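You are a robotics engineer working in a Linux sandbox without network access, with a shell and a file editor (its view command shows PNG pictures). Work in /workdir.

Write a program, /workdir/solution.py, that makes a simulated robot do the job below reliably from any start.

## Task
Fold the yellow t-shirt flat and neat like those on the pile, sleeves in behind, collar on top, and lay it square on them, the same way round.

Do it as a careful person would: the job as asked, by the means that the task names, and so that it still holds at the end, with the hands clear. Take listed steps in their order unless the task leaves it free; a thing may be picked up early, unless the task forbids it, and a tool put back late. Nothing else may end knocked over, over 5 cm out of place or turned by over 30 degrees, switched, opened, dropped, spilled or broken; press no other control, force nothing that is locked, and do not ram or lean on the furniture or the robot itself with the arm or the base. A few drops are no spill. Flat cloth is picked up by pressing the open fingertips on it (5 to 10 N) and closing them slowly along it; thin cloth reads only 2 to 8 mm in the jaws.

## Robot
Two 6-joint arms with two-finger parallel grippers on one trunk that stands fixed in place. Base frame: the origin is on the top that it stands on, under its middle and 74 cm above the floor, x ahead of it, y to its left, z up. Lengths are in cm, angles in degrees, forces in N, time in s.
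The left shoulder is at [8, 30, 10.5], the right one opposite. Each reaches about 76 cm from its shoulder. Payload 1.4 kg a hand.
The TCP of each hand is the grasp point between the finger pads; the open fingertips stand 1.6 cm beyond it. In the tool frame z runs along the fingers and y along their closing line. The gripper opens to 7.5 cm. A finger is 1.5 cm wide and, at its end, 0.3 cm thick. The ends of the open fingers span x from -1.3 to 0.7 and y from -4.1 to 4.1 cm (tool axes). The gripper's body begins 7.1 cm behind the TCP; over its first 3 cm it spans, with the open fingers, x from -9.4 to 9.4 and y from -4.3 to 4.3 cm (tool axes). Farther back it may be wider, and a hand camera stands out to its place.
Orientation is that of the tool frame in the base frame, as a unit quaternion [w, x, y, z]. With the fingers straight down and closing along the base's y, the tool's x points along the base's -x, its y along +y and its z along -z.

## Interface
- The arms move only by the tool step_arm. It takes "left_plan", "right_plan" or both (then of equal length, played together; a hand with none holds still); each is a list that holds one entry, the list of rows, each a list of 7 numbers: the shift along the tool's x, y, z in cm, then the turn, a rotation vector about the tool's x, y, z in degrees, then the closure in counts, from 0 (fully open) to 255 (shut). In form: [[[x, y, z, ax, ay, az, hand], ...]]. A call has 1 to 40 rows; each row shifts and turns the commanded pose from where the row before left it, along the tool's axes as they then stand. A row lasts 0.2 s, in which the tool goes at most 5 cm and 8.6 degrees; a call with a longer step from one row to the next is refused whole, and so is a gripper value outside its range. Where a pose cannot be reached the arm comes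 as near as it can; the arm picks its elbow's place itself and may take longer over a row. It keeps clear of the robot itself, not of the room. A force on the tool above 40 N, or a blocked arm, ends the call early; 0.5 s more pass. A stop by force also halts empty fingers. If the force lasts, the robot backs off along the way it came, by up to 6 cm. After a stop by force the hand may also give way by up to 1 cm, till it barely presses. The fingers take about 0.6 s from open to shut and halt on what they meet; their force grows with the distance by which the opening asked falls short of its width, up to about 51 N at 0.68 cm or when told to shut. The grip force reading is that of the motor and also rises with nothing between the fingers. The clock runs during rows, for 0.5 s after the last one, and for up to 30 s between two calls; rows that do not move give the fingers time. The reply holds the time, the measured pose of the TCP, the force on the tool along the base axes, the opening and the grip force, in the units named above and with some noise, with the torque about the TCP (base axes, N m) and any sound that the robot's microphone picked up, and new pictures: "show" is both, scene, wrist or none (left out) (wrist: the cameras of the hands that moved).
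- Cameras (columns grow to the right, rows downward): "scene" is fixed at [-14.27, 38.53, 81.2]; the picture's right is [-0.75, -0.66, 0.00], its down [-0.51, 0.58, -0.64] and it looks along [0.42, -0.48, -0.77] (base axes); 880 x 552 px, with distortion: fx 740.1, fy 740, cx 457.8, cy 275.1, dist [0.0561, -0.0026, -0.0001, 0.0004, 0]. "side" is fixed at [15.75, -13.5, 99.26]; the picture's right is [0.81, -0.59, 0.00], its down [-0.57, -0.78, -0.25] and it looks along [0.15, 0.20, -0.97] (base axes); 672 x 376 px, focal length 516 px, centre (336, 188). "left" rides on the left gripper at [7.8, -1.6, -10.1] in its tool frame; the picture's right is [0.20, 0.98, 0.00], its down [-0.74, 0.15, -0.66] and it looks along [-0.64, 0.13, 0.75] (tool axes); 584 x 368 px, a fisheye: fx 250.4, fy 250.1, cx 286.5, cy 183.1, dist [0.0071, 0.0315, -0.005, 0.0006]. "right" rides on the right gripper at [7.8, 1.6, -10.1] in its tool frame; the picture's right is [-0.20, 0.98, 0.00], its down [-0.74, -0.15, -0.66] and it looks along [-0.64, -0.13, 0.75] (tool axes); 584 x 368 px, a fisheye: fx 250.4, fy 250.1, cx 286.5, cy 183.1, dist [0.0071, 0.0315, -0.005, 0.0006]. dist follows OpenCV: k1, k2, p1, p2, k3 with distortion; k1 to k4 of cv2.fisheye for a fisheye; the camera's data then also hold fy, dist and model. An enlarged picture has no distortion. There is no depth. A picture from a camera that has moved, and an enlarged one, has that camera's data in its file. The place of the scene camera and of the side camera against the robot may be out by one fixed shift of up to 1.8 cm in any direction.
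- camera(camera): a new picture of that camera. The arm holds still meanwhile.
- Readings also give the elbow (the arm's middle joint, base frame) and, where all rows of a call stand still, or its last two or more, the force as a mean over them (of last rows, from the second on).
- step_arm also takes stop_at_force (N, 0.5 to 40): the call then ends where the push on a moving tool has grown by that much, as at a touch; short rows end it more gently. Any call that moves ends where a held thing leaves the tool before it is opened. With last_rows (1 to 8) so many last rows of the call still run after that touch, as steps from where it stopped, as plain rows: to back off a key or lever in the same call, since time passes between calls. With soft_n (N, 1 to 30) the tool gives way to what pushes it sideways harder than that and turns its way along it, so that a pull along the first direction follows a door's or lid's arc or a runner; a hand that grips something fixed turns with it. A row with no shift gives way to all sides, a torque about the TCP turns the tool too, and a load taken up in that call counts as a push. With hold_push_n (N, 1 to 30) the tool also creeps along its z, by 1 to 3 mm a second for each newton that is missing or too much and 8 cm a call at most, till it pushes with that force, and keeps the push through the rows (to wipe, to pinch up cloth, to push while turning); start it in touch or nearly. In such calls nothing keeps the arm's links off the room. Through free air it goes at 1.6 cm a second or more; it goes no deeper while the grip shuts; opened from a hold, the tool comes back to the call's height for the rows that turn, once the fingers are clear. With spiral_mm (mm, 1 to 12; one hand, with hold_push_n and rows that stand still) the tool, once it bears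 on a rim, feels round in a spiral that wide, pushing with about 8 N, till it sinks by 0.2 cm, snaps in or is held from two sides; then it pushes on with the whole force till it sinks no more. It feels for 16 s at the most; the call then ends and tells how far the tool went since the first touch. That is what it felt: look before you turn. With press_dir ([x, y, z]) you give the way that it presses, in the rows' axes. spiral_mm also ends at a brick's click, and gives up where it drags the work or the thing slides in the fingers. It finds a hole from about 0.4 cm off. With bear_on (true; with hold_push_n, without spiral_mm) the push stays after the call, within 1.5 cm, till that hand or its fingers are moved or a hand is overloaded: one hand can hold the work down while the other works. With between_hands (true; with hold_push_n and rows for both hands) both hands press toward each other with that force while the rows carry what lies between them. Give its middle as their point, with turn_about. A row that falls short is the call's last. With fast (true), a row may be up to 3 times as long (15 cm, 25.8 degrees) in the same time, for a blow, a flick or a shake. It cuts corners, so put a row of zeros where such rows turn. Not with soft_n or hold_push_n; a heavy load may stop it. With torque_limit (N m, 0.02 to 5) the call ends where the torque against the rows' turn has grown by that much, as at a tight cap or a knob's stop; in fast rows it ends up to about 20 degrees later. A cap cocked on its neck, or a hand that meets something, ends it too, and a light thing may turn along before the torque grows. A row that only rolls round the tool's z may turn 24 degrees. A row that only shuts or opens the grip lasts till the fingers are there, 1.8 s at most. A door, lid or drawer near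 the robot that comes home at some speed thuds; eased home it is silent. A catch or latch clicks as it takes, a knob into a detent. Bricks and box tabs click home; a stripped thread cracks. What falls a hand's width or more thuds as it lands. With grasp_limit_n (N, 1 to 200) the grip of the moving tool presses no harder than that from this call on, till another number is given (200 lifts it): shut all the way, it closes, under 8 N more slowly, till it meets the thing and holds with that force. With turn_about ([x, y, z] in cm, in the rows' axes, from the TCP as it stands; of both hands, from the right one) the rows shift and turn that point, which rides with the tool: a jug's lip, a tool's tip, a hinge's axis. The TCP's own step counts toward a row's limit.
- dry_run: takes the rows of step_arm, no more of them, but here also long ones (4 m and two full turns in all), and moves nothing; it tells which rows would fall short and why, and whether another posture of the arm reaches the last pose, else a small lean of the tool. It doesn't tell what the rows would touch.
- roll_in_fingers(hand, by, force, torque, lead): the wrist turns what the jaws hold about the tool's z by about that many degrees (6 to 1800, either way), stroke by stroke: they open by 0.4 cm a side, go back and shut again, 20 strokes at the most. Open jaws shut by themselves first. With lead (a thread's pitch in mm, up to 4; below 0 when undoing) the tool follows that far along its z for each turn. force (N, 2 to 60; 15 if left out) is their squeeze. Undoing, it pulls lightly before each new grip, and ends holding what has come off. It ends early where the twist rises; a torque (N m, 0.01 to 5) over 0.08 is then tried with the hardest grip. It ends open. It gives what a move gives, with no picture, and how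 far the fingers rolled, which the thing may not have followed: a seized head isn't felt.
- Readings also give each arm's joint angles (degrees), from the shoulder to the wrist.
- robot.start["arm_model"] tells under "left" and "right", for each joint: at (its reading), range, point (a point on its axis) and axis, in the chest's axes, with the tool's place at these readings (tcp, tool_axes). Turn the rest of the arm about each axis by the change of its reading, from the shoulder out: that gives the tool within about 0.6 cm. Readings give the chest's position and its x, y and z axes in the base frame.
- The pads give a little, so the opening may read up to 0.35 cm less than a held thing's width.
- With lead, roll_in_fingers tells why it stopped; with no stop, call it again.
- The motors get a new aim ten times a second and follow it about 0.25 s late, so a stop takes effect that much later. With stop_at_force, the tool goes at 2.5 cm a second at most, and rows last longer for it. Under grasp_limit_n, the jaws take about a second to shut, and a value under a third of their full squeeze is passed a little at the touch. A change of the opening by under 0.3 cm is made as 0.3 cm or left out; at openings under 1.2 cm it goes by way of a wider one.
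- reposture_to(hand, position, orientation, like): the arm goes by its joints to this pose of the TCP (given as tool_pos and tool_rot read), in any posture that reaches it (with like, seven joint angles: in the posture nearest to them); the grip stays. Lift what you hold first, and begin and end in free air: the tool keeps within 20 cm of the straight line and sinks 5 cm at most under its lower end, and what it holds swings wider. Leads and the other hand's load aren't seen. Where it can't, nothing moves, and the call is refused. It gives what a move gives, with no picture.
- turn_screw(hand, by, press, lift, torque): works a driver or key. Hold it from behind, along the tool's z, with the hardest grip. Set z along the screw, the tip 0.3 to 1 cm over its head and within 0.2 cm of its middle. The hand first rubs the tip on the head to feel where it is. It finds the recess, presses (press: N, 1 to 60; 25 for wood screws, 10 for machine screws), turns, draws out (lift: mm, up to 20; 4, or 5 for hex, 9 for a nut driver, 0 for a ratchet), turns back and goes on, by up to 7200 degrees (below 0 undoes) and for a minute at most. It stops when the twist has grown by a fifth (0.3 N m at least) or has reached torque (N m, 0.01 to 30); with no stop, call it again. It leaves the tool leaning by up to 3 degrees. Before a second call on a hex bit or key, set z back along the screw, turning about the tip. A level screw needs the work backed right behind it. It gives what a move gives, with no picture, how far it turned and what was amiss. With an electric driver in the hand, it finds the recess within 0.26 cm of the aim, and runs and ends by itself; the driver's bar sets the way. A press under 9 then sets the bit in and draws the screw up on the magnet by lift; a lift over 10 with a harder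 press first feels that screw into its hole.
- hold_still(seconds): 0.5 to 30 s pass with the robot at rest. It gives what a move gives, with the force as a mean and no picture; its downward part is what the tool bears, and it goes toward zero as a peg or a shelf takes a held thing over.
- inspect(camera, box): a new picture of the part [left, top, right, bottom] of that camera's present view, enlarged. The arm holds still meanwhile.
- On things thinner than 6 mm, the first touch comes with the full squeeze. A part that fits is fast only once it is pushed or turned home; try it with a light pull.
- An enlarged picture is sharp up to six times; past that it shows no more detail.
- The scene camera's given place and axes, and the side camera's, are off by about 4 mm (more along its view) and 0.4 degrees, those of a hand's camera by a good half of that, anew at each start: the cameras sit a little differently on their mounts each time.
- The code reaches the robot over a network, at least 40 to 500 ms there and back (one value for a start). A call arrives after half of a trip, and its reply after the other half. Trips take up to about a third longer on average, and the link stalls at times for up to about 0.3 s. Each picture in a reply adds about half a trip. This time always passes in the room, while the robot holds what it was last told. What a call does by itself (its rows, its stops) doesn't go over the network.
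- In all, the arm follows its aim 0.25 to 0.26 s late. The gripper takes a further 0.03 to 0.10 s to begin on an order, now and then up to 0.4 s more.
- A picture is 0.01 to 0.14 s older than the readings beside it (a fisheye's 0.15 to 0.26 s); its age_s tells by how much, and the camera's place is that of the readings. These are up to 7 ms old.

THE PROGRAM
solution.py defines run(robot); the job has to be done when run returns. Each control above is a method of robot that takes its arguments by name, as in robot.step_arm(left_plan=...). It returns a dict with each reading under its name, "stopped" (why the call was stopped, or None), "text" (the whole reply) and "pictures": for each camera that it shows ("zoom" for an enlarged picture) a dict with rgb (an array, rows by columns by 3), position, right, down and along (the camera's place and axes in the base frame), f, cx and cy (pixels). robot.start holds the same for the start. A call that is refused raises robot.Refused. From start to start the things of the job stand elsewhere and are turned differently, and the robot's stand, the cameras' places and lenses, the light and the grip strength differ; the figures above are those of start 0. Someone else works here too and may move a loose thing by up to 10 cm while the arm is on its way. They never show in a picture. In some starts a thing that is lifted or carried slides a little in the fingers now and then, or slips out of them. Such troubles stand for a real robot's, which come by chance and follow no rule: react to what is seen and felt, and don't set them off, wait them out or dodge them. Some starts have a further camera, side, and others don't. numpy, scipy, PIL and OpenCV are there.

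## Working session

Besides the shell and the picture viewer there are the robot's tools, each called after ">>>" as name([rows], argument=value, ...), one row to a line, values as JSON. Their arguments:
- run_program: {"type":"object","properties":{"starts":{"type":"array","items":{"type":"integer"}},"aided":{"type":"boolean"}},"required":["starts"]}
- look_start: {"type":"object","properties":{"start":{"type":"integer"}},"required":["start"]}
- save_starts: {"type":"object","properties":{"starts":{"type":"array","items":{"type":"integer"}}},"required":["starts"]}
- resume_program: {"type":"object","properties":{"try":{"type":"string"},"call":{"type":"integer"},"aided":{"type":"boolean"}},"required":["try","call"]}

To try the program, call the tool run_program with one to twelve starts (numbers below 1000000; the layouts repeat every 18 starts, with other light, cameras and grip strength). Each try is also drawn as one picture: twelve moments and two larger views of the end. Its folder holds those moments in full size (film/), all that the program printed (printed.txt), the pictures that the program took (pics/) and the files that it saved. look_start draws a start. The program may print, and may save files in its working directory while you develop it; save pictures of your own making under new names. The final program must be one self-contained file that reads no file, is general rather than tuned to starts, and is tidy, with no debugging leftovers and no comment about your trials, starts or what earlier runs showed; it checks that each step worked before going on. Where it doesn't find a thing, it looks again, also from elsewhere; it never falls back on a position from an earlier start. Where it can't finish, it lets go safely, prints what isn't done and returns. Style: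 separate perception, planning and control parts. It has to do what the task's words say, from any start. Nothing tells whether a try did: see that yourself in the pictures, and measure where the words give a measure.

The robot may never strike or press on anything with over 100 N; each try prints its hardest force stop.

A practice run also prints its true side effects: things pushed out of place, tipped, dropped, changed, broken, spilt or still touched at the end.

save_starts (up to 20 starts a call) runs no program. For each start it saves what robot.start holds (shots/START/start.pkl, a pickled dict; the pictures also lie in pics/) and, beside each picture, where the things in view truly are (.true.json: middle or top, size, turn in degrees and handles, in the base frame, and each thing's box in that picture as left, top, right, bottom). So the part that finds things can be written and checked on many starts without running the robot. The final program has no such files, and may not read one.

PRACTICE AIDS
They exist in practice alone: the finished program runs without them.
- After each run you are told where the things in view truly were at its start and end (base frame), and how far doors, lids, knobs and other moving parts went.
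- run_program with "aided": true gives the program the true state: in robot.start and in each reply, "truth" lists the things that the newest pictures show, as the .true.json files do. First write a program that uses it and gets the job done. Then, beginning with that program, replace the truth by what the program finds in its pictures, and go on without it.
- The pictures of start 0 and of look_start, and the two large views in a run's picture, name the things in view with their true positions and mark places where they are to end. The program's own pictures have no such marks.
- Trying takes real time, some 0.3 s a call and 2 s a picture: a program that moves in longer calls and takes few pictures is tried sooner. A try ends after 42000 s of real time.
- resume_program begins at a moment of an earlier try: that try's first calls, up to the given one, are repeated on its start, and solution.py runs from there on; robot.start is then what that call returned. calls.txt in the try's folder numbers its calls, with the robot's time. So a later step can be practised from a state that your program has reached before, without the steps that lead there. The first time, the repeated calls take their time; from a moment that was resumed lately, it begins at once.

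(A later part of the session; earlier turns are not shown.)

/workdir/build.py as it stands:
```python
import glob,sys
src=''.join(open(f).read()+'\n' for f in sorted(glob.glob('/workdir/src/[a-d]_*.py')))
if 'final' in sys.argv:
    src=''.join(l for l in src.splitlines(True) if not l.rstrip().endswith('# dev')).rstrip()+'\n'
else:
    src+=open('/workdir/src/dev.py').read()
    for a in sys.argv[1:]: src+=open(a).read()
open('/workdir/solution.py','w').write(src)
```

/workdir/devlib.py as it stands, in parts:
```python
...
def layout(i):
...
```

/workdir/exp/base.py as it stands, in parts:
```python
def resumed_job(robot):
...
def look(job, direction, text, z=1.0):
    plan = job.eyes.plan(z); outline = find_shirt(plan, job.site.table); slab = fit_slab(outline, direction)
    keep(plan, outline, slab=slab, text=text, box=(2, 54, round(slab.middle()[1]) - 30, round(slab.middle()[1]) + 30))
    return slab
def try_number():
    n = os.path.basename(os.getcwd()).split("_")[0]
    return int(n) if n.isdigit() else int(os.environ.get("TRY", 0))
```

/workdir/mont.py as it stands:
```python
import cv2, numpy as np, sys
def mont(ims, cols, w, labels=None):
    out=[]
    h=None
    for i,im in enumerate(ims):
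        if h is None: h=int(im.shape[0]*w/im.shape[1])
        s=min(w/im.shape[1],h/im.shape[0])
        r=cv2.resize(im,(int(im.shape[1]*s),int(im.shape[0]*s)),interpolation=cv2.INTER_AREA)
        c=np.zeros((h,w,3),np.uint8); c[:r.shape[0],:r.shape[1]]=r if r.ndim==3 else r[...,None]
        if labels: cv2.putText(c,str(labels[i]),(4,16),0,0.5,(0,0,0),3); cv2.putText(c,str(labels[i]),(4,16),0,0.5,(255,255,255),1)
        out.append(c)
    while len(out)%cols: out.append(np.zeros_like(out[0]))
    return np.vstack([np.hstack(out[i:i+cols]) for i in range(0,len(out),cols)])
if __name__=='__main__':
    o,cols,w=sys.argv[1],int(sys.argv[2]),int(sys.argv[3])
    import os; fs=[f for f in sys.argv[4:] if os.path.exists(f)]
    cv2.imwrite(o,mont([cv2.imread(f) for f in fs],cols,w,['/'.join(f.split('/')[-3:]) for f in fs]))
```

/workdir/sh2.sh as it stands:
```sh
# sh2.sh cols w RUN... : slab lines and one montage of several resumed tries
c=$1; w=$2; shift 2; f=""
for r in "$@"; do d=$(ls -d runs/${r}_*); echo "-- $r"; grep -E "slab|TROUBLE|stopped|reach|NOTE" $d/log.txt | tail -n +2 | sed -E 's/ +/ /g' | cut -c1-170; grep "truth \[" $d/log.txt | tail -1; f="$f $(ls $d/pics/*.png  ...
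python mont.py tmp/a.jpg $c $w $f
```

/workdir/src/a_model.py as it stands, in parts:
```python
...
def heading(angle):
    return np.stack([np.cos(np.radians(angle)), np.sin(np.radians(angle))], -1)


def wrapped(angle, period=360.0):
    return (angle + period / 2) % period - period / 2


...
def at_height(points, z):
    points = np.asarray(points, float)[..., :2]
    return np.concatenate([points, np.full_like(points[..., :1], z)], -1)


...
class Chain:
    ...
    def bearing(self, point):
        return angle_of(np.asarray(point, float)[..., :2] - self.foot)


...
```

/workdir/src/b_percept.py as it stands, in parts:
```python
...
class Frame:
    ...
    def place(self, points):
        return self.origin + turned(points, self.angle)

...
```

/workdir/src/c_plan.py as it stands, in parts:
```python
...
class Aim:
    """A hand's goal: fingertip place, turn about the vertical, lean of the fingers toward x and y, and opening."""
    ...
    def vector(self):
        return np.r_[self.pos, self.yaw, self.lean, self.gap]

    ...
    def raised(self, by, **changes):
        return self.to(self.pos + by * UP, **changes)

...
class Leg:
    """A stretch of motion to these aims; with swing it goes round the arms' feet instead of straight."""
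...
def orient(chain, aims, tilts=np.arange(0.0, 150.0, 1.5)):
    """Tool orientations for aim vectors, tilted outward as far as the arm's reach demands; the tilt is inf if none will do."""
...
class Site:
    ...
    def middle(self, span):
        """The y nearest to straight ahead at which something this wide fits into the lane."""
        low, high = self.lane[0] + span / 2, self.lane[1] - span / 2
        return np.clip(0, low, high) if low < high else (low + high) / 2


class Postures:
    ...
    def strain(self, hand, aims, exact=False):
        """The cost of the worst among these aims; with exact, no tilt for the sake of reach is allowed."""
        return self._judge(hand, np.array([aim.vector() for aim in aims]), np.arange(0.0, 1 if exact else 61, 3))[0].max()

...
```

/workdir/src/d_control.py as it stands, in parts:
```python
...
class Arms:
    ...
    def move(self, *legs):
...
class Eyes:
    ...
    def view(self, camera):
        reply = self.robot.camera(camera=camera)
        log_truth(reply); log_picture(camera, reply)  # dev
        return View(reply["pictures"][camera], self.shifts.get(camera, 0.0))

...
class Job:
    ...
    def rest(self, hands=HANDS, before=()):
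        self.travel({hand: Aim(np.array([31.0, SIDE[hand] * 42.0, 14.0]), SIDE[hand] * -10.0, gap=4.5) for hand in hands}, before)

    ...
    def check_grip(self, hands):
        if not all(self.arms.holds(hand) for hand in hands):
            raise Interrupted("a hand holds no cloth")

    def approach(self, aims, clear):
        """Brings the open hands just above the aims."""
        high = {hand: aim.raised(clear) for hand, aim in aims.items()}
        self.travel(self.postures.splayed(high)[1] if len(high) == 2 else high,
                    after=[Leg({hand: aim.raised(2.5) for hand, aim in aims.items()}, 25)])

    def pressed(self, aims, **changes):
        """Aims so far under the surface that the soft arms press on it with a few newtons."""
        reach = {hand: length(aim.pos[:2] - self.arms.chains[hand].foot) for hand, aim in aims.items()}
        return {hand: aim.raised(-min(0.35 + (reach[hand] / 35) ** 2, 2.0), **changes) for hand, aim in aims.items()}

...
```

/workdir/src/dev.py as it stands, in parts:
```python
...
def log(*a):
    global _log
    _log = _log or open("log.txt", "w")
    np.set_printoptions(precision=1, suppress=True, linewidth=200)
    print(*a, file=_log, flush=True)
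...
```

View /workdir/tmp/a.jpg

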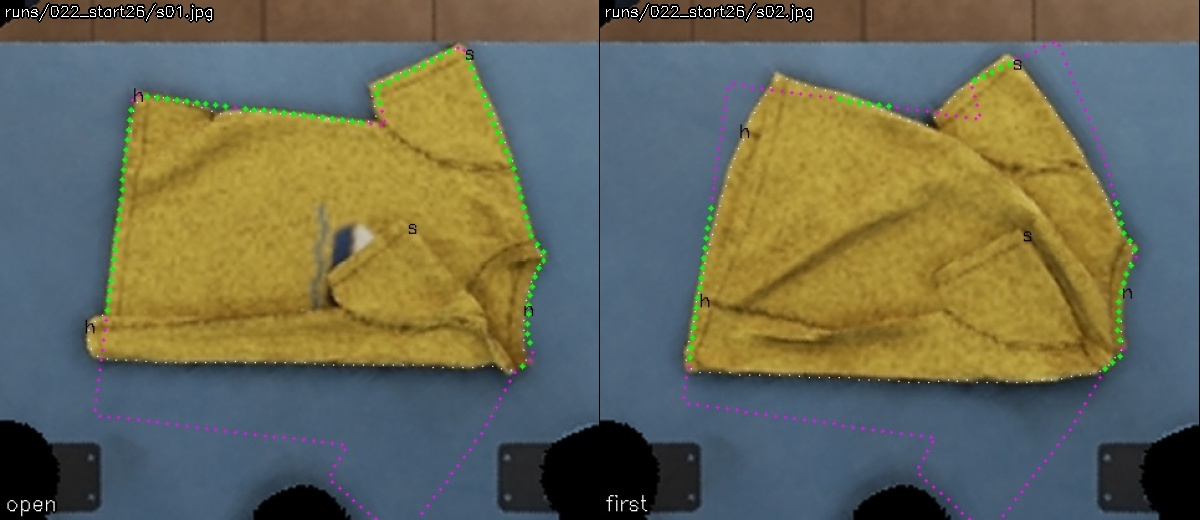

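```bash
cd /workdir && for n in $(ls runs | cut -d_ -f1 | sort -u); do d=$(ls -d runs/${n}_* | head -1); echo "$d ($(ls -d runs/${n}_* | wc -l)): $(grep -oE "def (fold[a-z_]*|half[a-z_]*|halv[a-z_]*|[a-z_]*test|transfer[a-z_]*|twist[a-z_]*|turn_[a-z_]*|z_[a-z_]*)" $d/solution.py | cut -c5- | tr '\n' ' ')"; done; ls exp dev tmp | head -80; sed -n '/^def run/,$p' runs/019_*/solution.py | tail -22; bash sh2.sh 4 400 018 019
```

```text
runs/003_start1 (1): 
runs/005_start1000 (12): 
runs/006_start1000 (12): 
runs/007_start0 (8): 
runs/008_start0 (12): fold_line fold_line_grasps fold_sides 
runs/009_start18 (12): fold_line transfers fold_sides fold_in_half transfer 
runs/010_start18 (12): fold_line transfers fold_sides fold_in_half transfer 
runs/011_start26 (1): fold_line transfers fold_sides fold_in_half transfer 
runs/012_start26 (1): fold_line transfers fold_sides fold_in_half transfer halve halve 
runs/013_start26 (1): fold_line transfers fold_sides fold_in_half transfer halve halve halve 
runs/014_start26 (1): fold_line transfers fold_sides fold_in_half transfer halve halve halve 
runs/015_start26 (1): fold_line transfers fold_sides fold_in_half transfer halve halve halve 
runs/016_start26 (1): fold_line transfers fold_sides fold_in_half transfer halve halve halve 
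runs/017_start30 (12): fold_line transfer_by halving_courses fold_sides fold_in_half transfer 
runs/018_start26 (1): fold_line transfer_by halving_courses fold_sides fold_in_half transfer hang_test 
runs/019_start26 (1): fold_line transfer_by halving_courses fold_sides fold_in_half transfer hang_test 
runs/020_start26 (1): fold_line transfer_by halving_courses fold_sides fold_in_half transfer hang_test ridge_test 
runs/021_start26 (1): fold_line transfer_by halving_courses fold_sides fold_in_half transfer hang_test ridge_test 
runs/022_start26 (1): fold_line transfer_by halving_courses fold_sides fold_in_half transfer hang_test ridge_test 
dev:
base.py
e2.py
e3.py
e4.py
e5.py
motion.py
motion0.py
percept0.py

exp:
a.py
base.py
lib.py

tmp:
013.jpg
014.jpg
a.jpg
a.png
b.jpg
e.py
edges0.json
edges1.json
edges10.json
edges11.json
edges12.json
edges13.json
edges14.json
edges15.json
edges16.json
edges17.json
edges2.json
edges3.json
edges4.json
edges5.json
edges6.json
edges7.json
edges8.json
edges9.json
fake_start0
fake_start1
fake_start10
fake_start11
fake_start12
fake_start13
fake_start14
fake_start15
fake_start16
fake_start17
fake_start18
fake_start2
fake_start21
fake_start26
fake_start27
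fake_start3
fake_start4
fake_start5
fake_start6
fake_start7
fake_start8
fake_start9
fit.py
flat.py
lay.py
log.txt
p1.py
p2.py
s01.jpg
s01.npz
s02.jpg
s02.npz
s03.jpg
s03.npz
s04.jpg
s04.npz
s05.jpg
s05.npz
s06.jpg
s06.npz
    ch = job.arms.chains[hand]; b = ch.bearing(at); d = heading(inward)
    yaw = b + wrapped(inward + 90 - b, 180)
    A = lambda x, z, s=0, g=0.0: {hand: Aim(at_height(at + x * d, z), yaw, tuple(s * d), g)}
    c, s = np.cos(np.radians(slant)), np.sin(np.radians(slant))
    x0 = min(deep - gap / 2 * c, gap / 2 * c - 0.6)
    job.approach(A(x0, 2.5 + gap / 2 * s, slant, gap), 7)
    job.arms.move(Leg(job.pressed(A(x0, 0.6 + gap / 2 * s, slant, gap)), seconds=0.6), Leg(job.pressed(A(x0, 0.6 + gap / 2 * s, slant, gap))),
                  Leg(job.pressed(A(deep, 0.7, slant)), seconds=0.8), Leg(job.pressed(A(deep, 0.7, slant))), Leg(A(deep, 3, slant), seconds=0.4))
    job.eyes.view(hand)
    job.arms.move(Leg(A(deep + 3, 9, slant / 2), 14), Leg(A(deep + 8, hang - 1), 14), Leg(A(deep + hang - 3, hang + 5), 14), Leg(A(deep + hang - 3, hang + 5), seconds=0.6))
    job.eyes.view("right")
    job.arms.move(*(Leg(A(deep + hang - 2 - (hang - 2 + pull) * np.sin(np.radians(t)), 1.2 + (hang - 2) * np.cos(np.radians(t)), end_slant * t / 90), 12) for t in (0, 25, 50, 70, 90)))
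    job.eyes.view("right")
    job.rest([hand], [Leg(A(deep - pull - 3, 2.6, end_slant, 6), seconds=0.6), Leg(A(-pull - 3, 3.5, end_slant, 6), 10), Leg(A(-pull - 3, 9, 0, 6), 20)])
    job.rest()
    return look(job, packet.angle, "after", 1.6)
def run(robot):
    job = resumed_job(robot)
    p = look(job, 46.5, "packet", 1.6); L = p.length; v = try_number() - 18
    observer(job, p.place([4, 0]))
    if v == 0: hang_test(job, p, p.place([L, 0]), p.angle + 180, 4.0, 20, L - 4)
    if v == 1: hang_test(job, p, p.place([L, 0]), p.angle + 180, 7.0, 12, L - 7)
-- 018
 slab [25.1 -3.3] 46.8 packet 21.4x19.9 tp-2.0 sk2.7 ov1.6 f0.89 c1.6
 slab [24.4 -2.8] 46.9 after 19.3x17.8 tp-6.5 sk8.6 ov2.7 f0.87 c1.4
      truth [[33.2, -3.8, 0.5], [26.8, 4.3, 0.1], [26.6, 2.3, 2.3], [26.9, -0.2, 3.3]] neck [23.6, 0.1, 0.8] open 0.25 top 5.8
-- 019
 slab [25.1 -3.3] 46.7 packet 21.4x19.9 tp-2.1 sk2.7 ov1.5 f0.89 c1.6
 slab [24.9 -2.2] 44.3 after 18.3x19.7 tp-3.8 sk2.2 ov3.0 f0.92 c1.4
      truth [[32.0, -2.3, 0.2], [25.7, 4.5, 0.2], [27.1, 3.5, 2.3], [27.9, 0.9, 3.3]] neck [25.1, -0.4, 0.7] open 0.27 top 4.5
```

View /workdir/tmp/a.jpg

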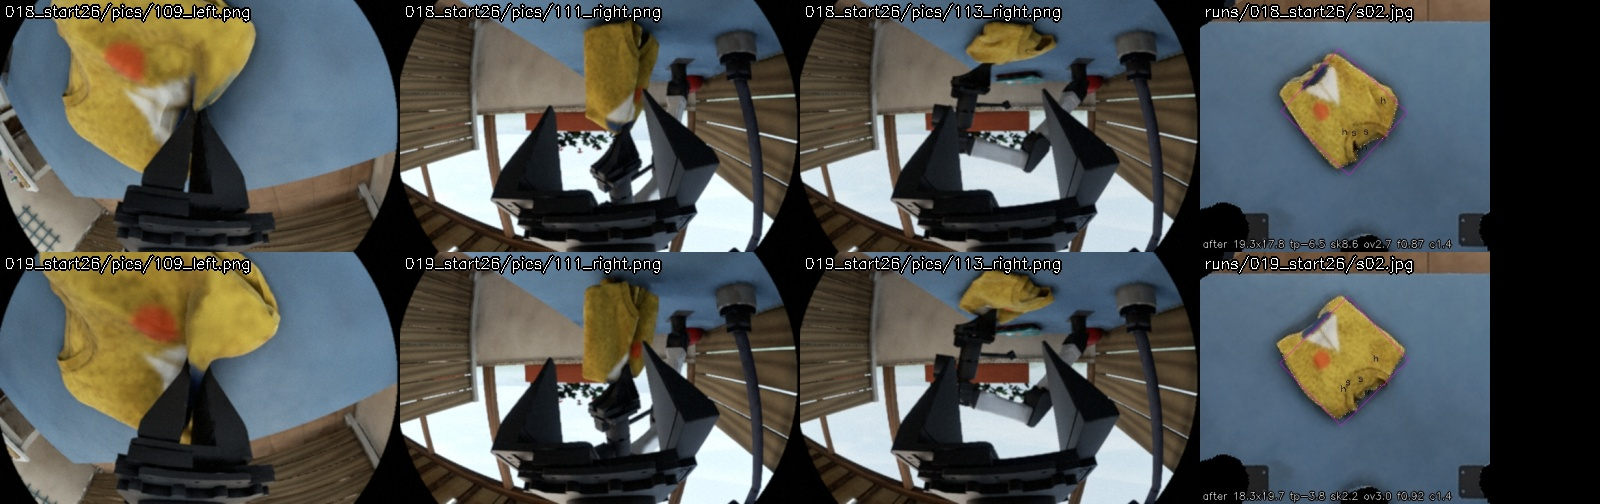

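```bash
cd /workdir && sed -n '/^def halve/,$p' runs/016_*/solution.py | cut -c1-240; python mont.py tmp/a.jpg 6 260 runs/010_start26/s0[6-9].jpg runs/01[2-6]_start26/s0[2-9].jpg runs/02[01]_start26/s02.jpg
```

```text
def halve(job, strip, course, inset=0.3, cams=("scene", "left")):
    c = strip.length / 2 + 0.9
    middle = strip.place([c, 0])
    grasps = line_grasps(strip.place([[c, strip.width / 2 - inset], [c, inset - strip.width / 2]]))
    best = None
    for hands in (HANDS, HANDS[::-1]):
        cost, aims = job.postures.for_pinch(dict(zip(hands, grasps)), twist_cost=2.0)
        parts = [[job.postures.splayed({h: a.carried(middle, at_height(strip.place([c + x, 0]), z), 0) for h, a in aims.items()}) for x, z in part] for part in course]
        cost += sum(k for part in parts for k, _ in part)
        log(hands, cost, [[(np.round(k), *(np.round(a.lean[0]) for a in p.values())) for k, p in part] for part in parts])
        if best is None or cost < best[0]: best = cost, aims, parts
    job.pinch(best[1])
    for part in best[2]:
        job.arms.move(*(Leg(p, 14) for _, p in part))
        for cam in cams: job.eyes.view(cam)
    job.let_go(HANDS, 1.0 * heading(strip.angle))
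    return look(job, strip.angle, "packet", 1.6)
def press_turn(job, packet, place, angle, z=0.9):
    turn = wrapped(angle - packet.angle)
    hand = "left" if packet.middle()[1] > 0 else "right"; ch = job.arms.chains[hand]
    yaw = ch.bearing(packet.middle()) - turn / 2
    a = {hand: Aim(at_height(packet.middle(), z), yaw, gap=7.5)}
    b = {hand: Aim(at_height(place, z), yaw + turn, gap=7.5)}
    job.approach({hand: a[hand].raised(1.5)}, 7)
    job.arms.move(Leg(job.pressed(a), seconds=0.6), Leg(job.pressed(a)))
    job.eyes.view(hand)
    job.arms.move(Leg(job.pressed(b), 10, seconds=abs(turn) / 40), Leg(job.pressed(b), seconds=0.4))
    job.eyes.view(hand)
    job.rest([hand], [Leg({hand: b[hand].raised(6)}, 20)])
    return look(job, angle, "turned", 1.6)
def drag(job, packet, hand="left", slant=8, depth=3.0, gap=5.0, high=8.0):
    side, pile = 1, job.pile
    def aim(slab, inside, z, gap, slant=slant, width=packet.width):
        yaw = wrapped(slab.angle, 180)
        return {hand: Aim(at_height(slab.place([slab.length / 2, side * (width / 2 - inside)]), z), yaw, tuple(-slant * heading(slab.angle + side * 90)), gap)}
    grip = depth - gap / 2
    job.approach(aim(packet, grip, 2.0, gap), 7)
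    job.eyes.view(hand)
    z = gap / 2 * np.sin(np.radians(slant))
    a = job.pressed(aim(packet, grip, z, gap)); s = job.pressed(aim(packet, grip, z, 0))
    job.arms.move(Leg(a, seconds=0.6), Leg(a), Leg(s), Leg(s), Leg(aim(packet, grip, 2.5, 0), seconds=0.4))
    job.eyes.view(hand)
    job.check_grip([hand])
    job.arms.move(Leg(aim(pile, 24, high, 0, 30), 12))
    job.eyes.view(hand); job.eyes.view("scene")
    job.arms.move(Leg(aim(pile, 12, high, 0, 30), 10))
    job.eyes.view(hand); job.eyes.view("side")
    job.arms.move(Leg(aim(pile, depth, PILE_HEIGHT + 1.2, 0, 40), 8))
    job.eyes.view(hand)
    job.let_go([hand], 1.5 * heading(pile.angle + side * 90))
    job.look_down(hand, pile.middle(), PILE_HEIGHT)
def halve1(job, strip, course, gap=6.0, cams=("scene", "left")):
    c = strip.length / 2 + 0.9
    middle = strip.place([c, 0])
    cost, aims = job.postures.for_pinch({"left": Grasp(middle, strip.angle, gap)}, twist_cost=4.0)
    job.pinch(aims)
    for part in course:
        job.arms.move(*(Leg({h: a.carried(middle, at_height(strip.place([c + x, 0]), z), 0) for h, a in aims.items()}, 14) for x, z in part))
        for cam in cams: job.eyes.view(cam)
    job.let_go(["left"], 1.0 * heading(strip.angle))
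    return look(job, strip.angle, "packet", 1.6)
def halve2(job, strip, course, inset, gap, cams=("scene",), more=0.9, drift=1.0):
    c = strip.length / 2 + more
    middle = strip.place([c, 0])
    grasps = [Grasp(strip.place([c, s * (strip.width / 2 - inset)]), strip.angle, gap) for s in (1, -1)]
    best = None
    for hands in (HANDS, HANDS[::-1]):
        cost, aims = job.postures.for_pinch(dict(zip(hands, grasps)), twist_cost=3.0)
        if not aims: continue
        parts = [[job.postures.splayed({h: a.carried(middle, at_height(strip.place([c + x, y]), z), t) for h, a in aims.items()}) for x, y, z, t in part] for part in course]
        cost += sum(k for part in parts for k, _ in part)
        log(hands, cost, [a.vector() for a in aims.values()], [np.array([(k, *(length(np.array(a.lean)) for a in p.values())) for k, p in part]).round().tolist() for part in parts])
        if best is None or cost < best[0]: best = cost, aims, parts
    job.pinch(best[1])
    for part in best[2]:
        job.arms.move(*(Leg(p, 16) for _, p in part))
        for cam in cams: job.eyes.view(cam)
    a = strip.angle + course[-1][-1][3]
    job.let_go(HANDS, drift * heading(a))
    return look(job, a, "packet", 1.6)
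def over_pile(job, hand, yaw):
    pile = job.pile; ch = job.arms.chains[hand]
    b = ch.bearing(pile.middle())
    a = {hand: Aim(at_height(pile.middle() - 3 * heading(b + 90), 19), b + 90, tuple(-25 * heading(b + 90)), gap=7.5)}
    job.travel(a, after=[Leg(a)]); job.eyes.view(hand)
def carry(job, packet, hand="left", deep=6.5, slant=6, twist=0, end_slant=30, shift=1.0):
    pile, ch = job.pile, job.arms.chains[hand]
    goal = replace(packet, origin=pile.place([(pile.length - packet.length) / 2, 0]), angle=pile.angle)
    b0, b1 = ch.bearing(packet.origin), ch.bearing(goal.place([deep, 0]))
    q = min((90, -90), key=lambda q: max(abs(wrapped(packet.angle + q - b0)), abs(wrapped(goal.angle + q - b1))))
    def aim(slab, b, x, z, gap=0.0, slant=slant):
        yaw = b + wrapped(slab.angle + q - b) + twist
        return {hand: Aim(at_height(slab.place([x, packet.collar * 0.3]), z), yaw, tuple(slant * heading(slab.angle + twist)), gap)}
    A = lambda *a: aim(packet, b0, *a); B = lambda *a: aim(goal, b1, *a)
    gap = min(deep + 1.0, 7.5); x0 = deep - gap / 2; x1 = x0 + shift * gap / 2
    job.approach(A(x0, 2.0, gap), 7)
    job.arms.move(Leg(job.pressed(A(x0, 0.4, gap)), seconds=0.6))
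    job.eyes.view(hand)
    job.arms.move(Leg(job.pressed(A(x1, 0.5)), seconds=0.8), Leg(job.pressed(A(x1, 0.5))), Leg(A(x1, 3), seconds=0.4))
    job.eyes.view(hand)
    job.check_grip([hand])
    L = packet.length; hang = L - deep
    job.arms.move(Leg(A(deep + 3, 10), 14), Leg(A(deep + 9, hang - 1, 0, 0), 14), Leg(A(L - 2, hang + 7, 0, 0), 14))
    job.eyes.view("scene"); job.eyes.view(hand)
    job.arms.move(*(replace(leg, speed=20, seconds=1.8) for leg in job.postures.route(job.arms.aim, B(L - 1, PILE_HEIGHT + hang + 3, 0, 0))))
    job.eyes.view("scene"); job.eyes.view(hand)
    job.arms.move(*(Leg(B(L - 1 - (hang - 1) * np.sin(np.radians(t)), PILE_HEIGHT + 1.2 + (hang - 2) * np.cos(np.radians(t)), 0, end_slant * t / 90), 12) for t in (0, 25, 50, 70, 90)))
    job.eyes.view(hand)
    job.arms.move(Leg(B(deep - 3, PILE_HEIGHT + 3, 6, end_slant), seconds=0.6), Leg(B(-3, PILE_HEIGHT + 1.5, 6, end_slant / 2), 10), Leg(B(-3, PILE_HEIGHT + 8, 6, 0), 20))
    job.eyes.view(hand)
    over_pile(job, hand, 0)
    job.eyes.view("scene")
def run(robot):
    job = resumed_job(robot)
    strip = look(job, 90.0, "strip")
    top = np.array([-2.0, 8.0]); d = heading(-50)
    at = lambda s, z: (*(top + s * d), z, -50)
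    course = [[(0, 0, 8, 0), (0, 0, 14, -5), (0, 1, 20, -25), at(0, 20.5)], [at(2, 18), at(8, 14), at(13, 10), at(17, 6), at(20, 2.0)]]
    packet = halve2(job, strip, course, 3.6, 6.0, ("scene",), -0.6, 2.0)
    carry(job, packet, deep=7.0)
```

View /workdir/tmp/a.jpg

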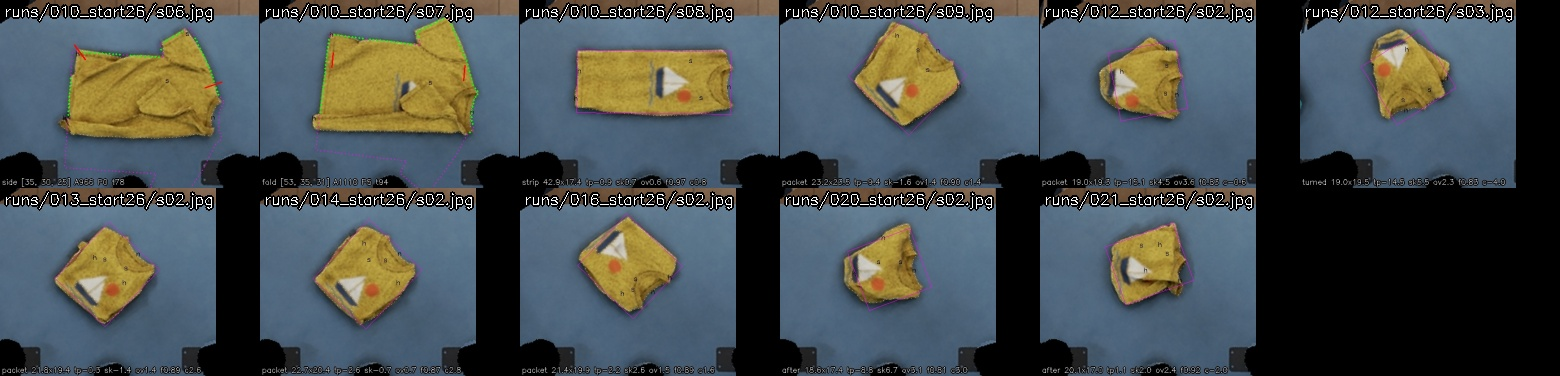

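```bash
cd /workdir && for r in 013 014; do sed -n '/^def run/,$p' runs/${r}_*/solution.py | tail -9 | cut -c1-240; done; tail -n +64 runs/014_start26/calls.txt | head -20 | tr '\n' ';'; grep -E "truth \[|slab|aim|^left|^right" runs/014_start26/log.txt | cut -c1-330 | head -24; cat exp/base.py | head -3; sed -n 1,200p fake.py | head -90
```

```text
    job = resumed_job(robot)
    strip = look(job, 90.0, "strip")
    top = np.array([-8.0, -8.5]); d = heading(45)
    at = lambda s, z: (*(top + s * d), z, 45)
    if try_number() % 2:
        course = [[(-2, -1, 8, 10), (-5, -4.5, 13, 30), at(0, 17)], [at(6, 17), at(11, 15)], [at(16, 11), at(20, 6), at(23, 1.5)]]
    else:
        course = [[(-2, -1, 8, 10), (-5, -4.5, 13, 30), at(0, 17), at(0, 22)], [at(3, 19), at(9, 14)], [at(14, 10), at(19, 6), at(23, 1.5)]]
    packet = halve2(job, strip, course, 3.4, 6.0, ("scene", "right"))
    job = resumed_job(robot)
    strip = look(job, 90.0, "strip")
    top = np.array([-8.0, -8.5]); d = heading(45)
    at = lambda s, z: (*(top + s * d), z, 45)
    if try_number() % 2:
        course = [[(-2, -1, 8, 10), (-5, -4.5, 13, 30), at(0, 17)], [at(6, 17), at(11, 15)], [at(16, 11), at(20, 6), at(23, 1.5)]]
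    else:
        course = [[(-2, -1, 8, 10), (-5, -4.5, 13, 30), at(0, 17), at(0, 22)], [at(3, 19), at(9, 14)], [at(14, 10), at(19, 6), at(23, 1.5)]]
    packet = halve2(job, strip, course, 3.4, 6.0, ("scene", "right"))
64 114.2 s camera;65 117.4 s step_arm;66 117.5 s camera;67 117.6 s camera;68 117.8 s camera;69 118.3 s camera;70 118.5 s camera;71 120.9 s step_arm;72 127.9 s step_arm;73 130.5 s step_arm;74 130.6 s camera;75 130.8 s camera;76 132.5 s step_arm;77 132.6 s camera;78 132.8 s camera;79 135.1 s step_arm;80 135.2 s camera;81 135.4 s camera;82 138.2 s step_arm;83 138.3 s camera;      truth [[34.4, 19.7, 0.2], [26.7, 20.8, 0.2], [37.2, -11.4, 0.1], [27.0, -14.2, 0.8]] neck [30.0, -22.0, 0.2] open 0.51 top 2.4
   slab [ 31.  -22.7] 89.3 strip 42.9x17.4 tp-1.1 sk0.6 ov0.6 f0.97 c0.6
    left aim [36.6 -0.4  2.5 -0.7 -7.5  0.1  6. ] err [-0.6 -0.5  0.3] w 5.98 F [-4.6, 3.4, -2.3]
    right aim [26.  -0.2  2.5 -0.7 45.  -0.6  6. ] err [-1.  -0.4  0.1] w 5.94 F [-0.5, -0.2, 0.7]
    left aim [36.6 -0.4  3.  -0.7 -7.5  0.1  0. ] err [-0.1 -0.4 -0.8] w 0.48 F [-1.9, 1.1, -1.4]
    right aim [26.  -0.2  3.  -0.7 45.  -0.6  0. ] err [ 0.2  0.3 -0.4] w 0.62 F [0.3, 0.5, -1.0]
      truth [[35.2, 17.7, 0.2], [26.2, 18.3, 0.2], [37.3, -9.7, 0.1], [27.0, -11.8, 0.8]] neck [29.3, -19.5, 0.2] open 0.44 top 4.1
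    left aim [43.5 -4.7 22.  44.3 -5.4 -5.2  0. ] err [-0.8 -0.1 -1.1] w 0.48 F [-0.7, -0.2, -1.0]
    right aim [ 35.9 -12.1  22.   44.3  36.5  35.6   0. ] err [ 0.3  0.1 -0.5] w 0.53 F [-0.5, 1.2, -2.6]
      truth [[43.3, -4.0, 1.5], [31.9, -13.9, 1.5], [41.3, -5.2, 7.5], [39.5, -9.7, 3.0]] neck [38.9, -13.9, 0.6] open 0.12 top 22.4
      truth [[43.0, -3.7, 1.4], [32.0, -14.1, 1.6], [41.3, -5.3, 7.5], [39.5, -9.7, 3.0]] neck [38.6, -13.7, 0.6] open 0.13 top 22.4
      truth [[42.2, -2.9, 1.4], [32.0, -14.5, 1.6], [40.7, -4.7, 7.5], [38.6, -8.9, 3.0]] neck [38.6, -13.7, 0.6] open 0.13 top 22.4
    left aim [37.2  1.7 14.  44.3 -5.4 -5.2  0. ] err [-0.2 -0.9 -0.3] w 0.46 F [3.7, -3.9, 1.8]
    right aim [29.6 -5.7 14.  44.3 32.2 31.4  0. ] err [-0.1  0.4  0.3] w 0.53 F [3.9, 1.9, 1.9]
      truth [[40.5, -1.5, 0.6], [29.6, -11.5, 0.2], [35.6, -2.1, 0.7], [35.1, -5.6, 0.1]] neck [38.0, -13.6, 0.2] open 0.22 top 15.2
      truth [[40.5, -1.5, 0.6], [29.6, -11.5, 0.2], [35.6, -2.1, 0.6], [35.1, -5.6, 0.1]] neck [38.0, -13.6, 0.2] open 0.22 top 15.3
    left aim [ 27.4  11.7   1.5  44.3 -14.  -13.6   0. ] err [-0.3 -0.2  0.4] w 0.46 F [1.3, -0.7, 1.5]
    right aim [19.9  4.4  1.5 44.3 23.6 23.   0. ] err [0.7 0.9 1.1] w 0.53 F [0.8, -3.1, 0.6]
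      truth [[38.6, 2.3, 0.8], [27.6, -7.2, 0.2], [34.2, 1.0, 0.6], [34.1, -3.6, 0.4]] neck [35.9, -7.5, 0.2] open 0.31 top 3.8
    left aim [ 31.   42.   14.  -10.    0.    0.    4.5] err [-0.2 -0.5 -0.1] w 4.38 F [2.2, 1.3, 1.5]
    right aim [ 31.  -42.   14.   10.    0.    0.    4.5] err [-0.   0.5 -0.4] w 4.49 F [-0.2, 0.0, -1.0]
      truth [[38.7, 2.2, 0.8], [27.7, -7.3, 0.2], [34.2, 0.9, 0.6], [34.1, -3.7, 0.3]] neck [35.9, -7.6, 0.2] open 0.32 top 4.1
   slab [38.4 -6.7] 136.4 packet 22.7x20.4 tp-2.6 sk-0.7 ov0.7 f0.87 c2.8

def resumed_job(robot):
    import pickle
"""Kinematic stand-in: fake.py START scenario,scenario,...  (one scenario per release)"""
import pickle,sys,os,numpy as np, importlib.util, cv2
from scipy.spatial.transform import Rotation as Rot
import glob,json
def truth(i):
    T=[json.load(open(f)) for f in glob.glob(f'/workdir/shots/{i}/pics/*.true.json')]
    return [t for j in T for t in (j if isinstance(j,list) else j.get('things',j))]
class Done(BaseException): pass
class Fake:
    class Refused(Exception): pass
    def __init__(s,i,m,scen):
        s.start=pickle.load(open(f'/workdir/shots/{i}/start.pkl','rb')); s.s=dict(s.start); s.start['truth']=truth(i); s.m=m; s.scen=scen; s.k=0; s.shut=False; s.i=i
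        s.ch={h:m.Chain(h,s.start['arm_model'][h],np.array(s.start['chest position'])) for h in m.HANDS}
    def step_arm(s,**k):
        m=s.m; B={}
        n=max(len(k[h+'_plan'][0]) for h in m.HANDS if h+'_plan' in k)
        for h in m.HANDS:
            rows=k[h+'_plan'][0] if h+'_plan' in k else [[0]*7]*n; assert len(rows)==n<=40
            q=s.s[h+'_tool_rot'];R=Rot.from_quat(list(q[1:])+[q[0]]);p=np.array(s.s[h+'_tool_pos']); P=[];Rs=[]
            f=3 if k.get('fast') else 1
            for r in rows:
                assert np.linalg.norm(r[:3])<=5*f and np.linalg.norm(r[3:6])<=8.6*f,r
                p=p+R.apply(r[:3]);R=R*Rot.from_rotvec(r[3:6],degrees=True); P.append(p+R.apply(m.TIP_IN_TOOL)); Rs.append(R.as_matrix())
            P,Rs=np.array(P),np.array(Rs); c=s.ch[h]; B[h]=c.balls(P,Rs); sl=c.slack(P,Rs); cl=c.clearance(B[h])
            if sl.min()<0: print('t',s.s['time'],h,'REACH',P[sl.argmin()].round(),sl.min().round())
            if np.nanmin(cl)<1: print('t',s.s['time'],h,'STAND',P[np.nanargmin(cl)].round(),np.nanmin(cl).round(1))
            if np.nanmax(B[h][...,0]+c.radii)>56: print('t',s.s['time'],h,'WALL',np.nanmax(B[h][...,0]+c.radii).round(1))
            if h+'_plan' in k:
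                q=R.as_quat(); s.s[h+'_tool_rot']=[q[3],*q[:3]]; s.s[h+'_tool_pos']=list(p); s.s[h+'_width']=max(.4,7.5*(1-r[6]/255))
        d=(np.linalg.norm(B['left'][:,:,None]-B['right'][:,None],axis=-1)-c.radii-c.radii[:,None]).min((1,2))
        if np.nanmin(d)<1: print('t',s.s['time'],'ARMS row',np.nanargmin(d),np.nanmin(d).round(1))
        shut=min(s.s['left_width'],s.s['right_width'])<1
        if shut: s.last=(getattr(s,'last',[0,0])[1],(np.array(s.s['left_tool_pos'])+s.s['right_tool_pos'])[:2]/2)
        if s.shut and not shut: s.k+=1
        s.shut=shut
        s.s['time']=round(s.s['time']+.2*n+.6,1)
        return dict(s.s)
    def hold_still(s,seconds): return dict(s.s)
    def camera(s,camera):
        m=s.m
        if s.k>=len(s.scen): raise Done
        sc=s.scen[s.k]; pic=dict(s.s['pictures'][camera])
        if camera in m.HANDS:
            g=m.SIDE[camera]; R=m.matrix_of(s.s[camera+'_tool_rot']); A=np.array([[.2*g,.98,0],[-.74,.15*g,-.66],[-.64,.13*g,.75]])@R.T
            pic.update(position=s.s[camera+'_tool_pos']+R@[7.8,-1.6*g,-10.1],right=A[0],down=A[1],along=A[2]); v=m.View(pic)
            px=np.moveaxis(np.indices(pic['rgb'].shape[:2])[::-1],0,-1).astype(float)
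            side=s.camera('side')['pictures']['side']; im=m.sampled(side['rgb'],m.View(side).project(m.at_height(v.on_plane(px,0),0))); im[im.max(-1)==0]=(80,120,170)
            t=[t for t in s.start['truth'] if 'teal' in t['name']][0]; a=t['yaw']-90; pile=m.Slab(np.array(t['centre'][:2])-11.45*m.heading(a),a)
            P=pile.local(v.on_plane(px,2.5)); o=m.FOLDED.outside(P); im[o<6]=(80,120,170); im[o<0]=(40,130,125); im[m.length(P-m.PRINT)<3.5]=(220,220,220)
            if sc=='piled': P=pile.local(v.on_plane(px,5.5)); im[m.FOLDED.outside(P)<0]=(210,170,40); im[m.length(P-m.PRINT)<3.5]=(220,220,220)
            pic['rgb']=im
        elif sc!='heap':
            im=pic['rgb'].copy(); v=m.View(pic); rng=np.random.default_rng(s.i*100+s.k)
            poly=lambda P,c: cv2.fillPoly(im,[np.rint(v.project(m.at_height(P,0))*16).astype(np.int32)],c,shift=4)
            poly([[10,-33],[44,-33],[44,30],[10,30],[10,19],[6.5,19],[6.5,-19],[10,-19]],(80,120,170))
            if sc.endswith('.npz'):
                z=np.load(sc); H,W=im.shape[:2]; P=v.on_plane(np.moveaxis(np.indices((H,W))[::-1],0,-1).astype(float),0.4); im=m.on_grid(z['rgb'],P)
            else:
                a=(90 if s.i%2 else -90)+rng.uniform(-1,1)*(25 if sc in('up','down') else 4); c=np.array([31 if sc=='strip' else 28,-3])+rng.uniform(-2,2,2)
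                if sc=='pack': a=m.angle_of(s.last[1]-s.last[0]); c=s.last[1]
                T=lambda P: c+m.turned(np.array(P)-m.OPEN.middle,a); P=m.OPEN.points.copy()
                if sc in('strip','pack'): P[:,1]=np.clip(P[:,1],-9.5,9.5)
                if sc=='pack': P[:,0]=np.minimum(P[:,0],23)
                poly(T(P),(210,170,40))
                if sc!='down': poly(T([[12,0],[20,4],[20,-4]]),(220,220,220))
            pic['rgb']=im
        return dict(pictures={camera:pic},text='',stopped=None,truth=s.start['truth'])
    def inspect(s,camera,box): return dict(s.s,pictures={'zoom':s.camera(camera)['pictures'][camera]})
if __name__=='__main__':
    sp=importlib.util.spec_from_file_location('solution','/workdir/solution.py'); m=importlib.util.module_from_spec(sp); sys.modules['solution']=m; sp.loader.exec_module(m)
    d=f'/workdir/tmp/fake_start{sys.argv[1]}'; os.makedirs(d,exist_ok=True); os.chdir(d)
    try: m.run(Fake(int(sys.argv[1]),m,sys.argv[2].split(',')))
    except Done: print('scenarios used up')
```

```bash
cd /workdir && cat >> exp/lib.py <<'EOF'
def shove(job, packet, place, angle, hand="left", z=0.9):
    turn = wrapped(angle - packet.angle); ch = job.arms.chains[hand]
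    yaw = ch.bearing(packet.middle()) - turn / 2
    a = {hand: Aim(at_height(packet.middle(), z), yaw, gap=7.5)}
    b = {hand: Aim(at_height(place, z), yaw + turn, gap=7.5)}
    job.approach({hand: a[hand].raised(2.5)}, 7)
    job.arms.move(Leg(job.pressed(a), seconds=0.6), Leg(job.pressed(b), 12, seconds=abs(turn) / 50), Leg(job.pressed(b), seconds=0.2))
    job.rest([hand], [Leg({hand: b[hand].raised(6)}, 20)])
    return look(job, angle, "shoved", 1.6)
def scoop_test(job, packet, slant=55, deep=6.0, hold=False, hand="left", wiggle=False, end_slant=20):
    at, inward = packet.place([packet.length, 0]), packet.angle + 180
    ch = job.arms.chains[hand]; b = ch.bearing(at); d = heading(inward)
    yaw = b + wrapped(packet.angle + 90 - b)
    def A(x, z, s=slant, g=0.0):
        c, n = np.cos(np.radians(s)), np.sin(np.radians(s))
        a = Aim(at_height(at + (x + g / 2 * c) * d, z + g / 2 * n), yaw, tuple(s * d), g)
        log("   strain", x, z, s, job.postures.strain(hand, [a], exact=True))
        return {hand: a}
    P = job.pressed
    if hold:
        p = packet.place([6, 0]); h = {"right": Aim(at_height(p, 0.6), wrapped(packet.angle, 180) % 180, gap=7.5)}
        job.approach({"right": h["right"].raised(2)}, 7); job.arms.move(Leg(P(h), seconds=0.6))
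    job.approach(A(-3, 0, g=7.5), 7)
    job.arms.move(Leg(P(A(-3, 0.6, g=7.5)), seconds=0.4), Leg(P(A(1.5, 0.6, g=7.5)), 8))
    job.eyes.view(hand)
    job.arms.move(Leg(P(A(deep, 0.6, g=7.5)), 8))
    job.eyes.view(hand)
    job.arms.move(Leg(A(deep, 1.5), seconds=0.8), Leg(A(deep, 1.5)))
    job.eyes.view(hand)
    if hold: job.rest(["right"], [Leg({"right": h["right"].raised(7)}, 20)])
    job.check_grip([hand])
    deep = deep - 1.5; hang = packet.length - deep; pull = 0.5
    job.arms.move(Leg(A(deep + 4, 9, slant / 2), 14), Leg(A(deep + 9, hang - 1, 0), 14), Leg(A(deep + hang - 3, hang + 4, 0), 14), Leg(A(deep + hang - 3, hang + 4, 0), seconds=0.4))
    job.eyes.view(hand)
    job.arms.move(*(Leg(A(deep + hang - 2 - (hang - 2 + pull) * np.sin(np.radians(t)), 1.2 + (hang - 2) * np.cos(np.radians(t)), end_slant * t / 90), 12) for t in (0, 25, 50, 70, 90)))
    job.eyes.view(hand)
    job.rest([hand], [Leg(A(deep - pull - 5, 1.5, end_slant, 6), seconds=0.6), Leg(A(-pull - 6, 2.5, end_slant, 6), 10), Leg(A(-pull - 6, 9, 0, 6), 20)])
    return look(job, packet.angle, "after", 1.6)
EOF
cat > exp/a.py <<'EOF'
def run(robot):
    job = resumed_job(robot); v = try_number() - 23
    p = look(job, 136.0, "packet", 1.6)
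    p = shove(job, p, np.array([23.0, -1.0]) - 11.3 * heading(118), 118.0)
    scoop_test(job, p, 60, 6.5, hold=v == 1)
EOF
python build.py exp/base.py exp/lib.py exp/a.py && TRY=24 python fake.py 26 /workdir/runs/014_start26/s02.npz,/workdir/runs/014_start26/s02.npz; cat > tmp/e.py <<'EOF'
exec(open('/workdir/devlib.py').read())
EOF
cat devlib.py | head -40; grep strain tmp/fake_start26/log.txt | head -8
```

```text
import json,cv2,pickle,glob,sys,os,time,numpy as np
for _f in sorted(glob.glob('/workdir/src/[a-d]_*.py')): exec(compile(open(_f).read(),_f,'exec'))
if os.path.exists('/workdir/src/dev.py'): exec(open('/workdir/src/dev.py').read())
from mont import mont
np.set_printoptions(precision=1,suppress=True,linewidth=200)
def load(f):
    j=json.load(open(f[:-4]+'.json')); j['rgb']=cv2.imread(f)[...,::-1].copy(); return j
def shot(s): return pickle.load(open(f'/workdir/shots/{s}/start.pkl','rb'))
def truth(i):
    T=[json.load(open(f)) for f in glob.glob(f'/workdir/shots/{i}/pics/*.true.json')]
    return [t for j in T for t in (j if isinstance(j,list) else j.get('things',j))]
def layout(i):
    st=shot(i); t=[t for t in truth(i) if 'teal' in t['name']][0]
    a=t['yaw']-90; pile=Slab(np.array(t['centre'][:2])-FOLDED_LENGTH/2*heading(a),a)
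    ch={h:Chain(h,st['arm_model'][h],np.array(st['chest position'])) for h in HANDS}
    f=f'/workdir/tmp/edges{i}.json'
    if not os.path.exists(f):
        class R: start=st
        arms=Arms(R); json.dump([float(v) for v in find_table(Eyes(R,arms).first)],open(f,'w'))
    site=Site(json.load(open(f)),pile)
    return pile,site,Postures(ch,site)Traceback (most recent call last):
  File "/workdir/fake.py", line 72, in <module>
    try: m.run(Fake(int(sys.argv[1]),m,sys.argv[2].split(',')))
               ~~~~^^^^^^^^^^^^^^^^^^^^^^^^^^^^^^^^^^^^^^^^^^^
  File "/workdir/fake.py", line 12, in __init__
    s.start=pickle.load(open(f'/workdir/shots/{i}/start.pkl','rb')); s.s=dict(s.start); s.start['truth']=truth(i); s.m=m; s.scen=scen; s.k=0; s.shut=False; s.i=i
                        ~~~~^^^^^^^^^^^^^^^^^^^^^^^^^^^^^^^^^^^^^^
FileNotFoundError: [Errno 2] No such file or directory: '/workdir/shots/26/start.pkl'
grep: tmp/fake_start26/log.txt: No such file or directory
```

```bash
cd /workdir && cat > tmp/e.py <<'EOF'
exec(open('/workdir/devlib.py').read())
pile,site,P=layout(8); ch=P.chains['left']; print(ch.range)
for ang in (90,105,120,135,150):
  print('angle',ang)
  for x in (20,24,28,32):
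    row=[]
    for y in (12,8,4,0,-4,-8):
        ok=[]
        for s in (45,55,65):
            d=heading(ang+180); b=ch.bearing([x,y]); yaw=b+wrapped(ang+90-b); c,n=np.cos(np.radians(s)),np.sin(np.radians(s))
            aims=[Aim(at_height(np.array([x,y])+(u+g/2*c)*d,z+g/2*n),yaw,tuple(s*d),g) for u,z,g in((-3,0,7.5),(6,0,7.5),(6,2.5,0))]
            v=np.array([a.vector() for a in aims]); r,t=orient(ch,v,np.zeros(1))
            ok.append('%3.0f'%min(P.strain('left',aims,True),99) if np.isfinite(t).all() else '  -')
        row.append(''.join(ok))
    print(x,' | '.join(row))
EOF
python tmp/e.py
```

```text
[[-148.  173.]
 [ -88.  118.]
 [   2.  175.]
 [ -88.   88.]
 [   2.  178.]
 [-118.  118.]]
angle 90
20   -  -  - |   -  -  - |   -  -  - |  10 11  - |   9  9 16 |   8  8  8
24   -  -  - |   -  -  - |   -  -  - |   -  - 19 |  12 12 12 |  10 10 11
28   -  -  - |   -  -  - |   -  -  - |   -  -  - |   -  - 15 |   - 13 13
32   -  -  - |   -  -  - |   -  -  - |   -  -  - |   -  -  - |   -  - 15
angle 105
20  99  -  - |  15  -  - |   4 99  - |   3  9  - |   1  1 12 |   0  0  0
24   -  -  - |  10 99  - |   7 19  - |   6  6  - |   4  4  6 |   3  3  3
28   -  -  - |   -  -  - |  10 10 99 |   8  8 14 |   7  7  7 |   5  5  5
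32   -  -  - |   -  -  - |   -  - 13 |  11 11 11 |   9  9  9 |   7  7  7
angle 120
20  99  -  - |   6  -  - |   0 99  - |   0  0  - |   3  8 11 |   4 10 99
24  16  -  - |   2  -  - |   0 11  - |   0  0 99 |   0  0  0 |   0  0  0
28   8  -  - |   5 99  - |   3  4  - |   1  1  9 |   0  0  0 |   0  0  0
32  10 17  - |   7  8  - |   5  5 17 |   3  3  3 |   1  1  1 |   0  0  0
angle 135
20   6  -  - |   0 13  - |   2  1 99 |  13 99 99 |  14 99 99 |  99 99 99
24   6  -  - |   0 99  - |   0  0 99 |   0  0  0 |   0  0  8 |   0  2 11
28   0  -  - |   0 11  - |   0  0 99 |   0  0  0 |   0  0  0 |   0  0  0
32   3 16  - |   0  0  - |   0  0  7 |   0  0  0 |   0  0  0 |   0  0  0
angle 150
20  11 99 99 |   9 12 99 |  99 99 99 |  99 99 99 |  99 99 99 |  99 99 99
24   0 11  - |   0  0 11 |   0  5 11 |   0 11 99 |   3 12 99 |   5 99 99
28   0 11  - |   0  0 13 |   0  0  0 |   0  0  0 |   0  0  2 |   0  0  4
32   0  4  - |   0  0  8 |   0  0  0 |   0  0  0 |   0  0  0 |   0  0  0
```

```bash
cd /workdir && sed -i 's/np.array(\[23.0, -1.0\]) - 11.3 \* heading(118), 118.0/np.array([25.0, -3.0]) - 11.3 * heading(124), 124.0/' exp/a.py && python build.py exp/base.py exp/lib.py exp/a.py && TRY=24 python fake.py 8 /workdir/runs/014_start26/s02.npz,/workdir/runs/014_start26/s02.npz 2>&1 | tail
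```

```text
t 10.2 right REACH [49.  9. -4.] -99.0
t 12.6 right REACH [49.  9. -4.] -99.0
t 14.2 right REACH [49.  9. -4.] -99.0
t 15.6 right REACH [49.  9. -4.] -99.0
t 17.2 right REACH [49.  9. -1.] -99.0
t 17.2 right WALL 62.0
t 20.0 left REACH [ 46. -11.   8.] -99.0
t 20.0 left WALL 56.0
t 23.0 left REACH [ 53. -16.  15.] -99.0
t 23.0 left WALL 57.1
```

>>> resume_program(try="014_start26", call=79, aided=true)

```text
start 26: the program crashed; ended at 138 s after 6 calls; force stops 1, the hardest at 143 N; side effects: child tee is still touched; picture: runs/023_start26/film.png
truly, at the start (base frame, cm): yellow t-shirt middle [21.7, 1.7, 3.6], its own corners (two of the hem, then the upper outer ends) [[22.6, 2.3, 2.4], [22.3, 3.1, 0.1], [18.5, -1.9, 0.1], [22.9, 11.9, 0.1]], the middle of its top edge [15.6, 5.2, 0.5], 18% lying open; folded teal t-shirt middle [29.6, 50.5, 3.1], turned 111.0 degrees; folded red t-shirt middle [29.4, 51.2, 1.0], turned 108.0 degrees
truly, at the end (base frame, cm): yellow t-shirt middle [29.4, 0.6, 1.3], its own corners (two of the hem, then the upper outer ends) [[38.7, -2.7, 0.8], [25.8, -7.9, 0.2], [34.0, -2.3, 0.6], [32.4, -6.8, 0.3]], the middle of its top edge [32.9, -11.1, 0.2], 30% lying open
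Traceback (most recent call last):
  File "solution.py", line 1559, in run
    p = shove(job, p, np.array([25.0, -3.0]) - 11.3 * heading(124), 124.0)
  File "solution.py", line 1523, in shove
    job.approach({hand: a[hand].raised(2.5)}, 7)
    ~~~~~~~~~~~~^^^^^^^^^^^^^^^^^^^^^^^^^^^^^^^^
  File "solution.py", line 1132, in approach
    self.travel(self.postures.splayed(high)[1] if len(high) == 2 else high,
    ~~~~~~~~~~~^^^^^^^^^^^^^^^^^^^^^^^^^^^^^^^^^^^^^^^^^^^^^^^^^^^^^^^^^^^^
  File "solution.py", line 1077, in travel
    return self.arms.move(*before, *self.postures.route(starts, aims), *after)
           ~~~~~~~~~~~~~~^^^^^^^^^^^^^^^^^^^^^^^^^^^^^^^^^^^^^^^^^^^^^^^^^^^^^
  File "solution.py", line 1040, in move
    raise Interrupted(self.reading["stopped"]) if self.reading["stopped"] else FellShort("a pose was out of reach")
<run_path>.Interrupted: stopped in row 4 (left hand): the force on the tool passed its limit at 143 N (the readings are from after the stop); the commanded pose is now the measured one
```

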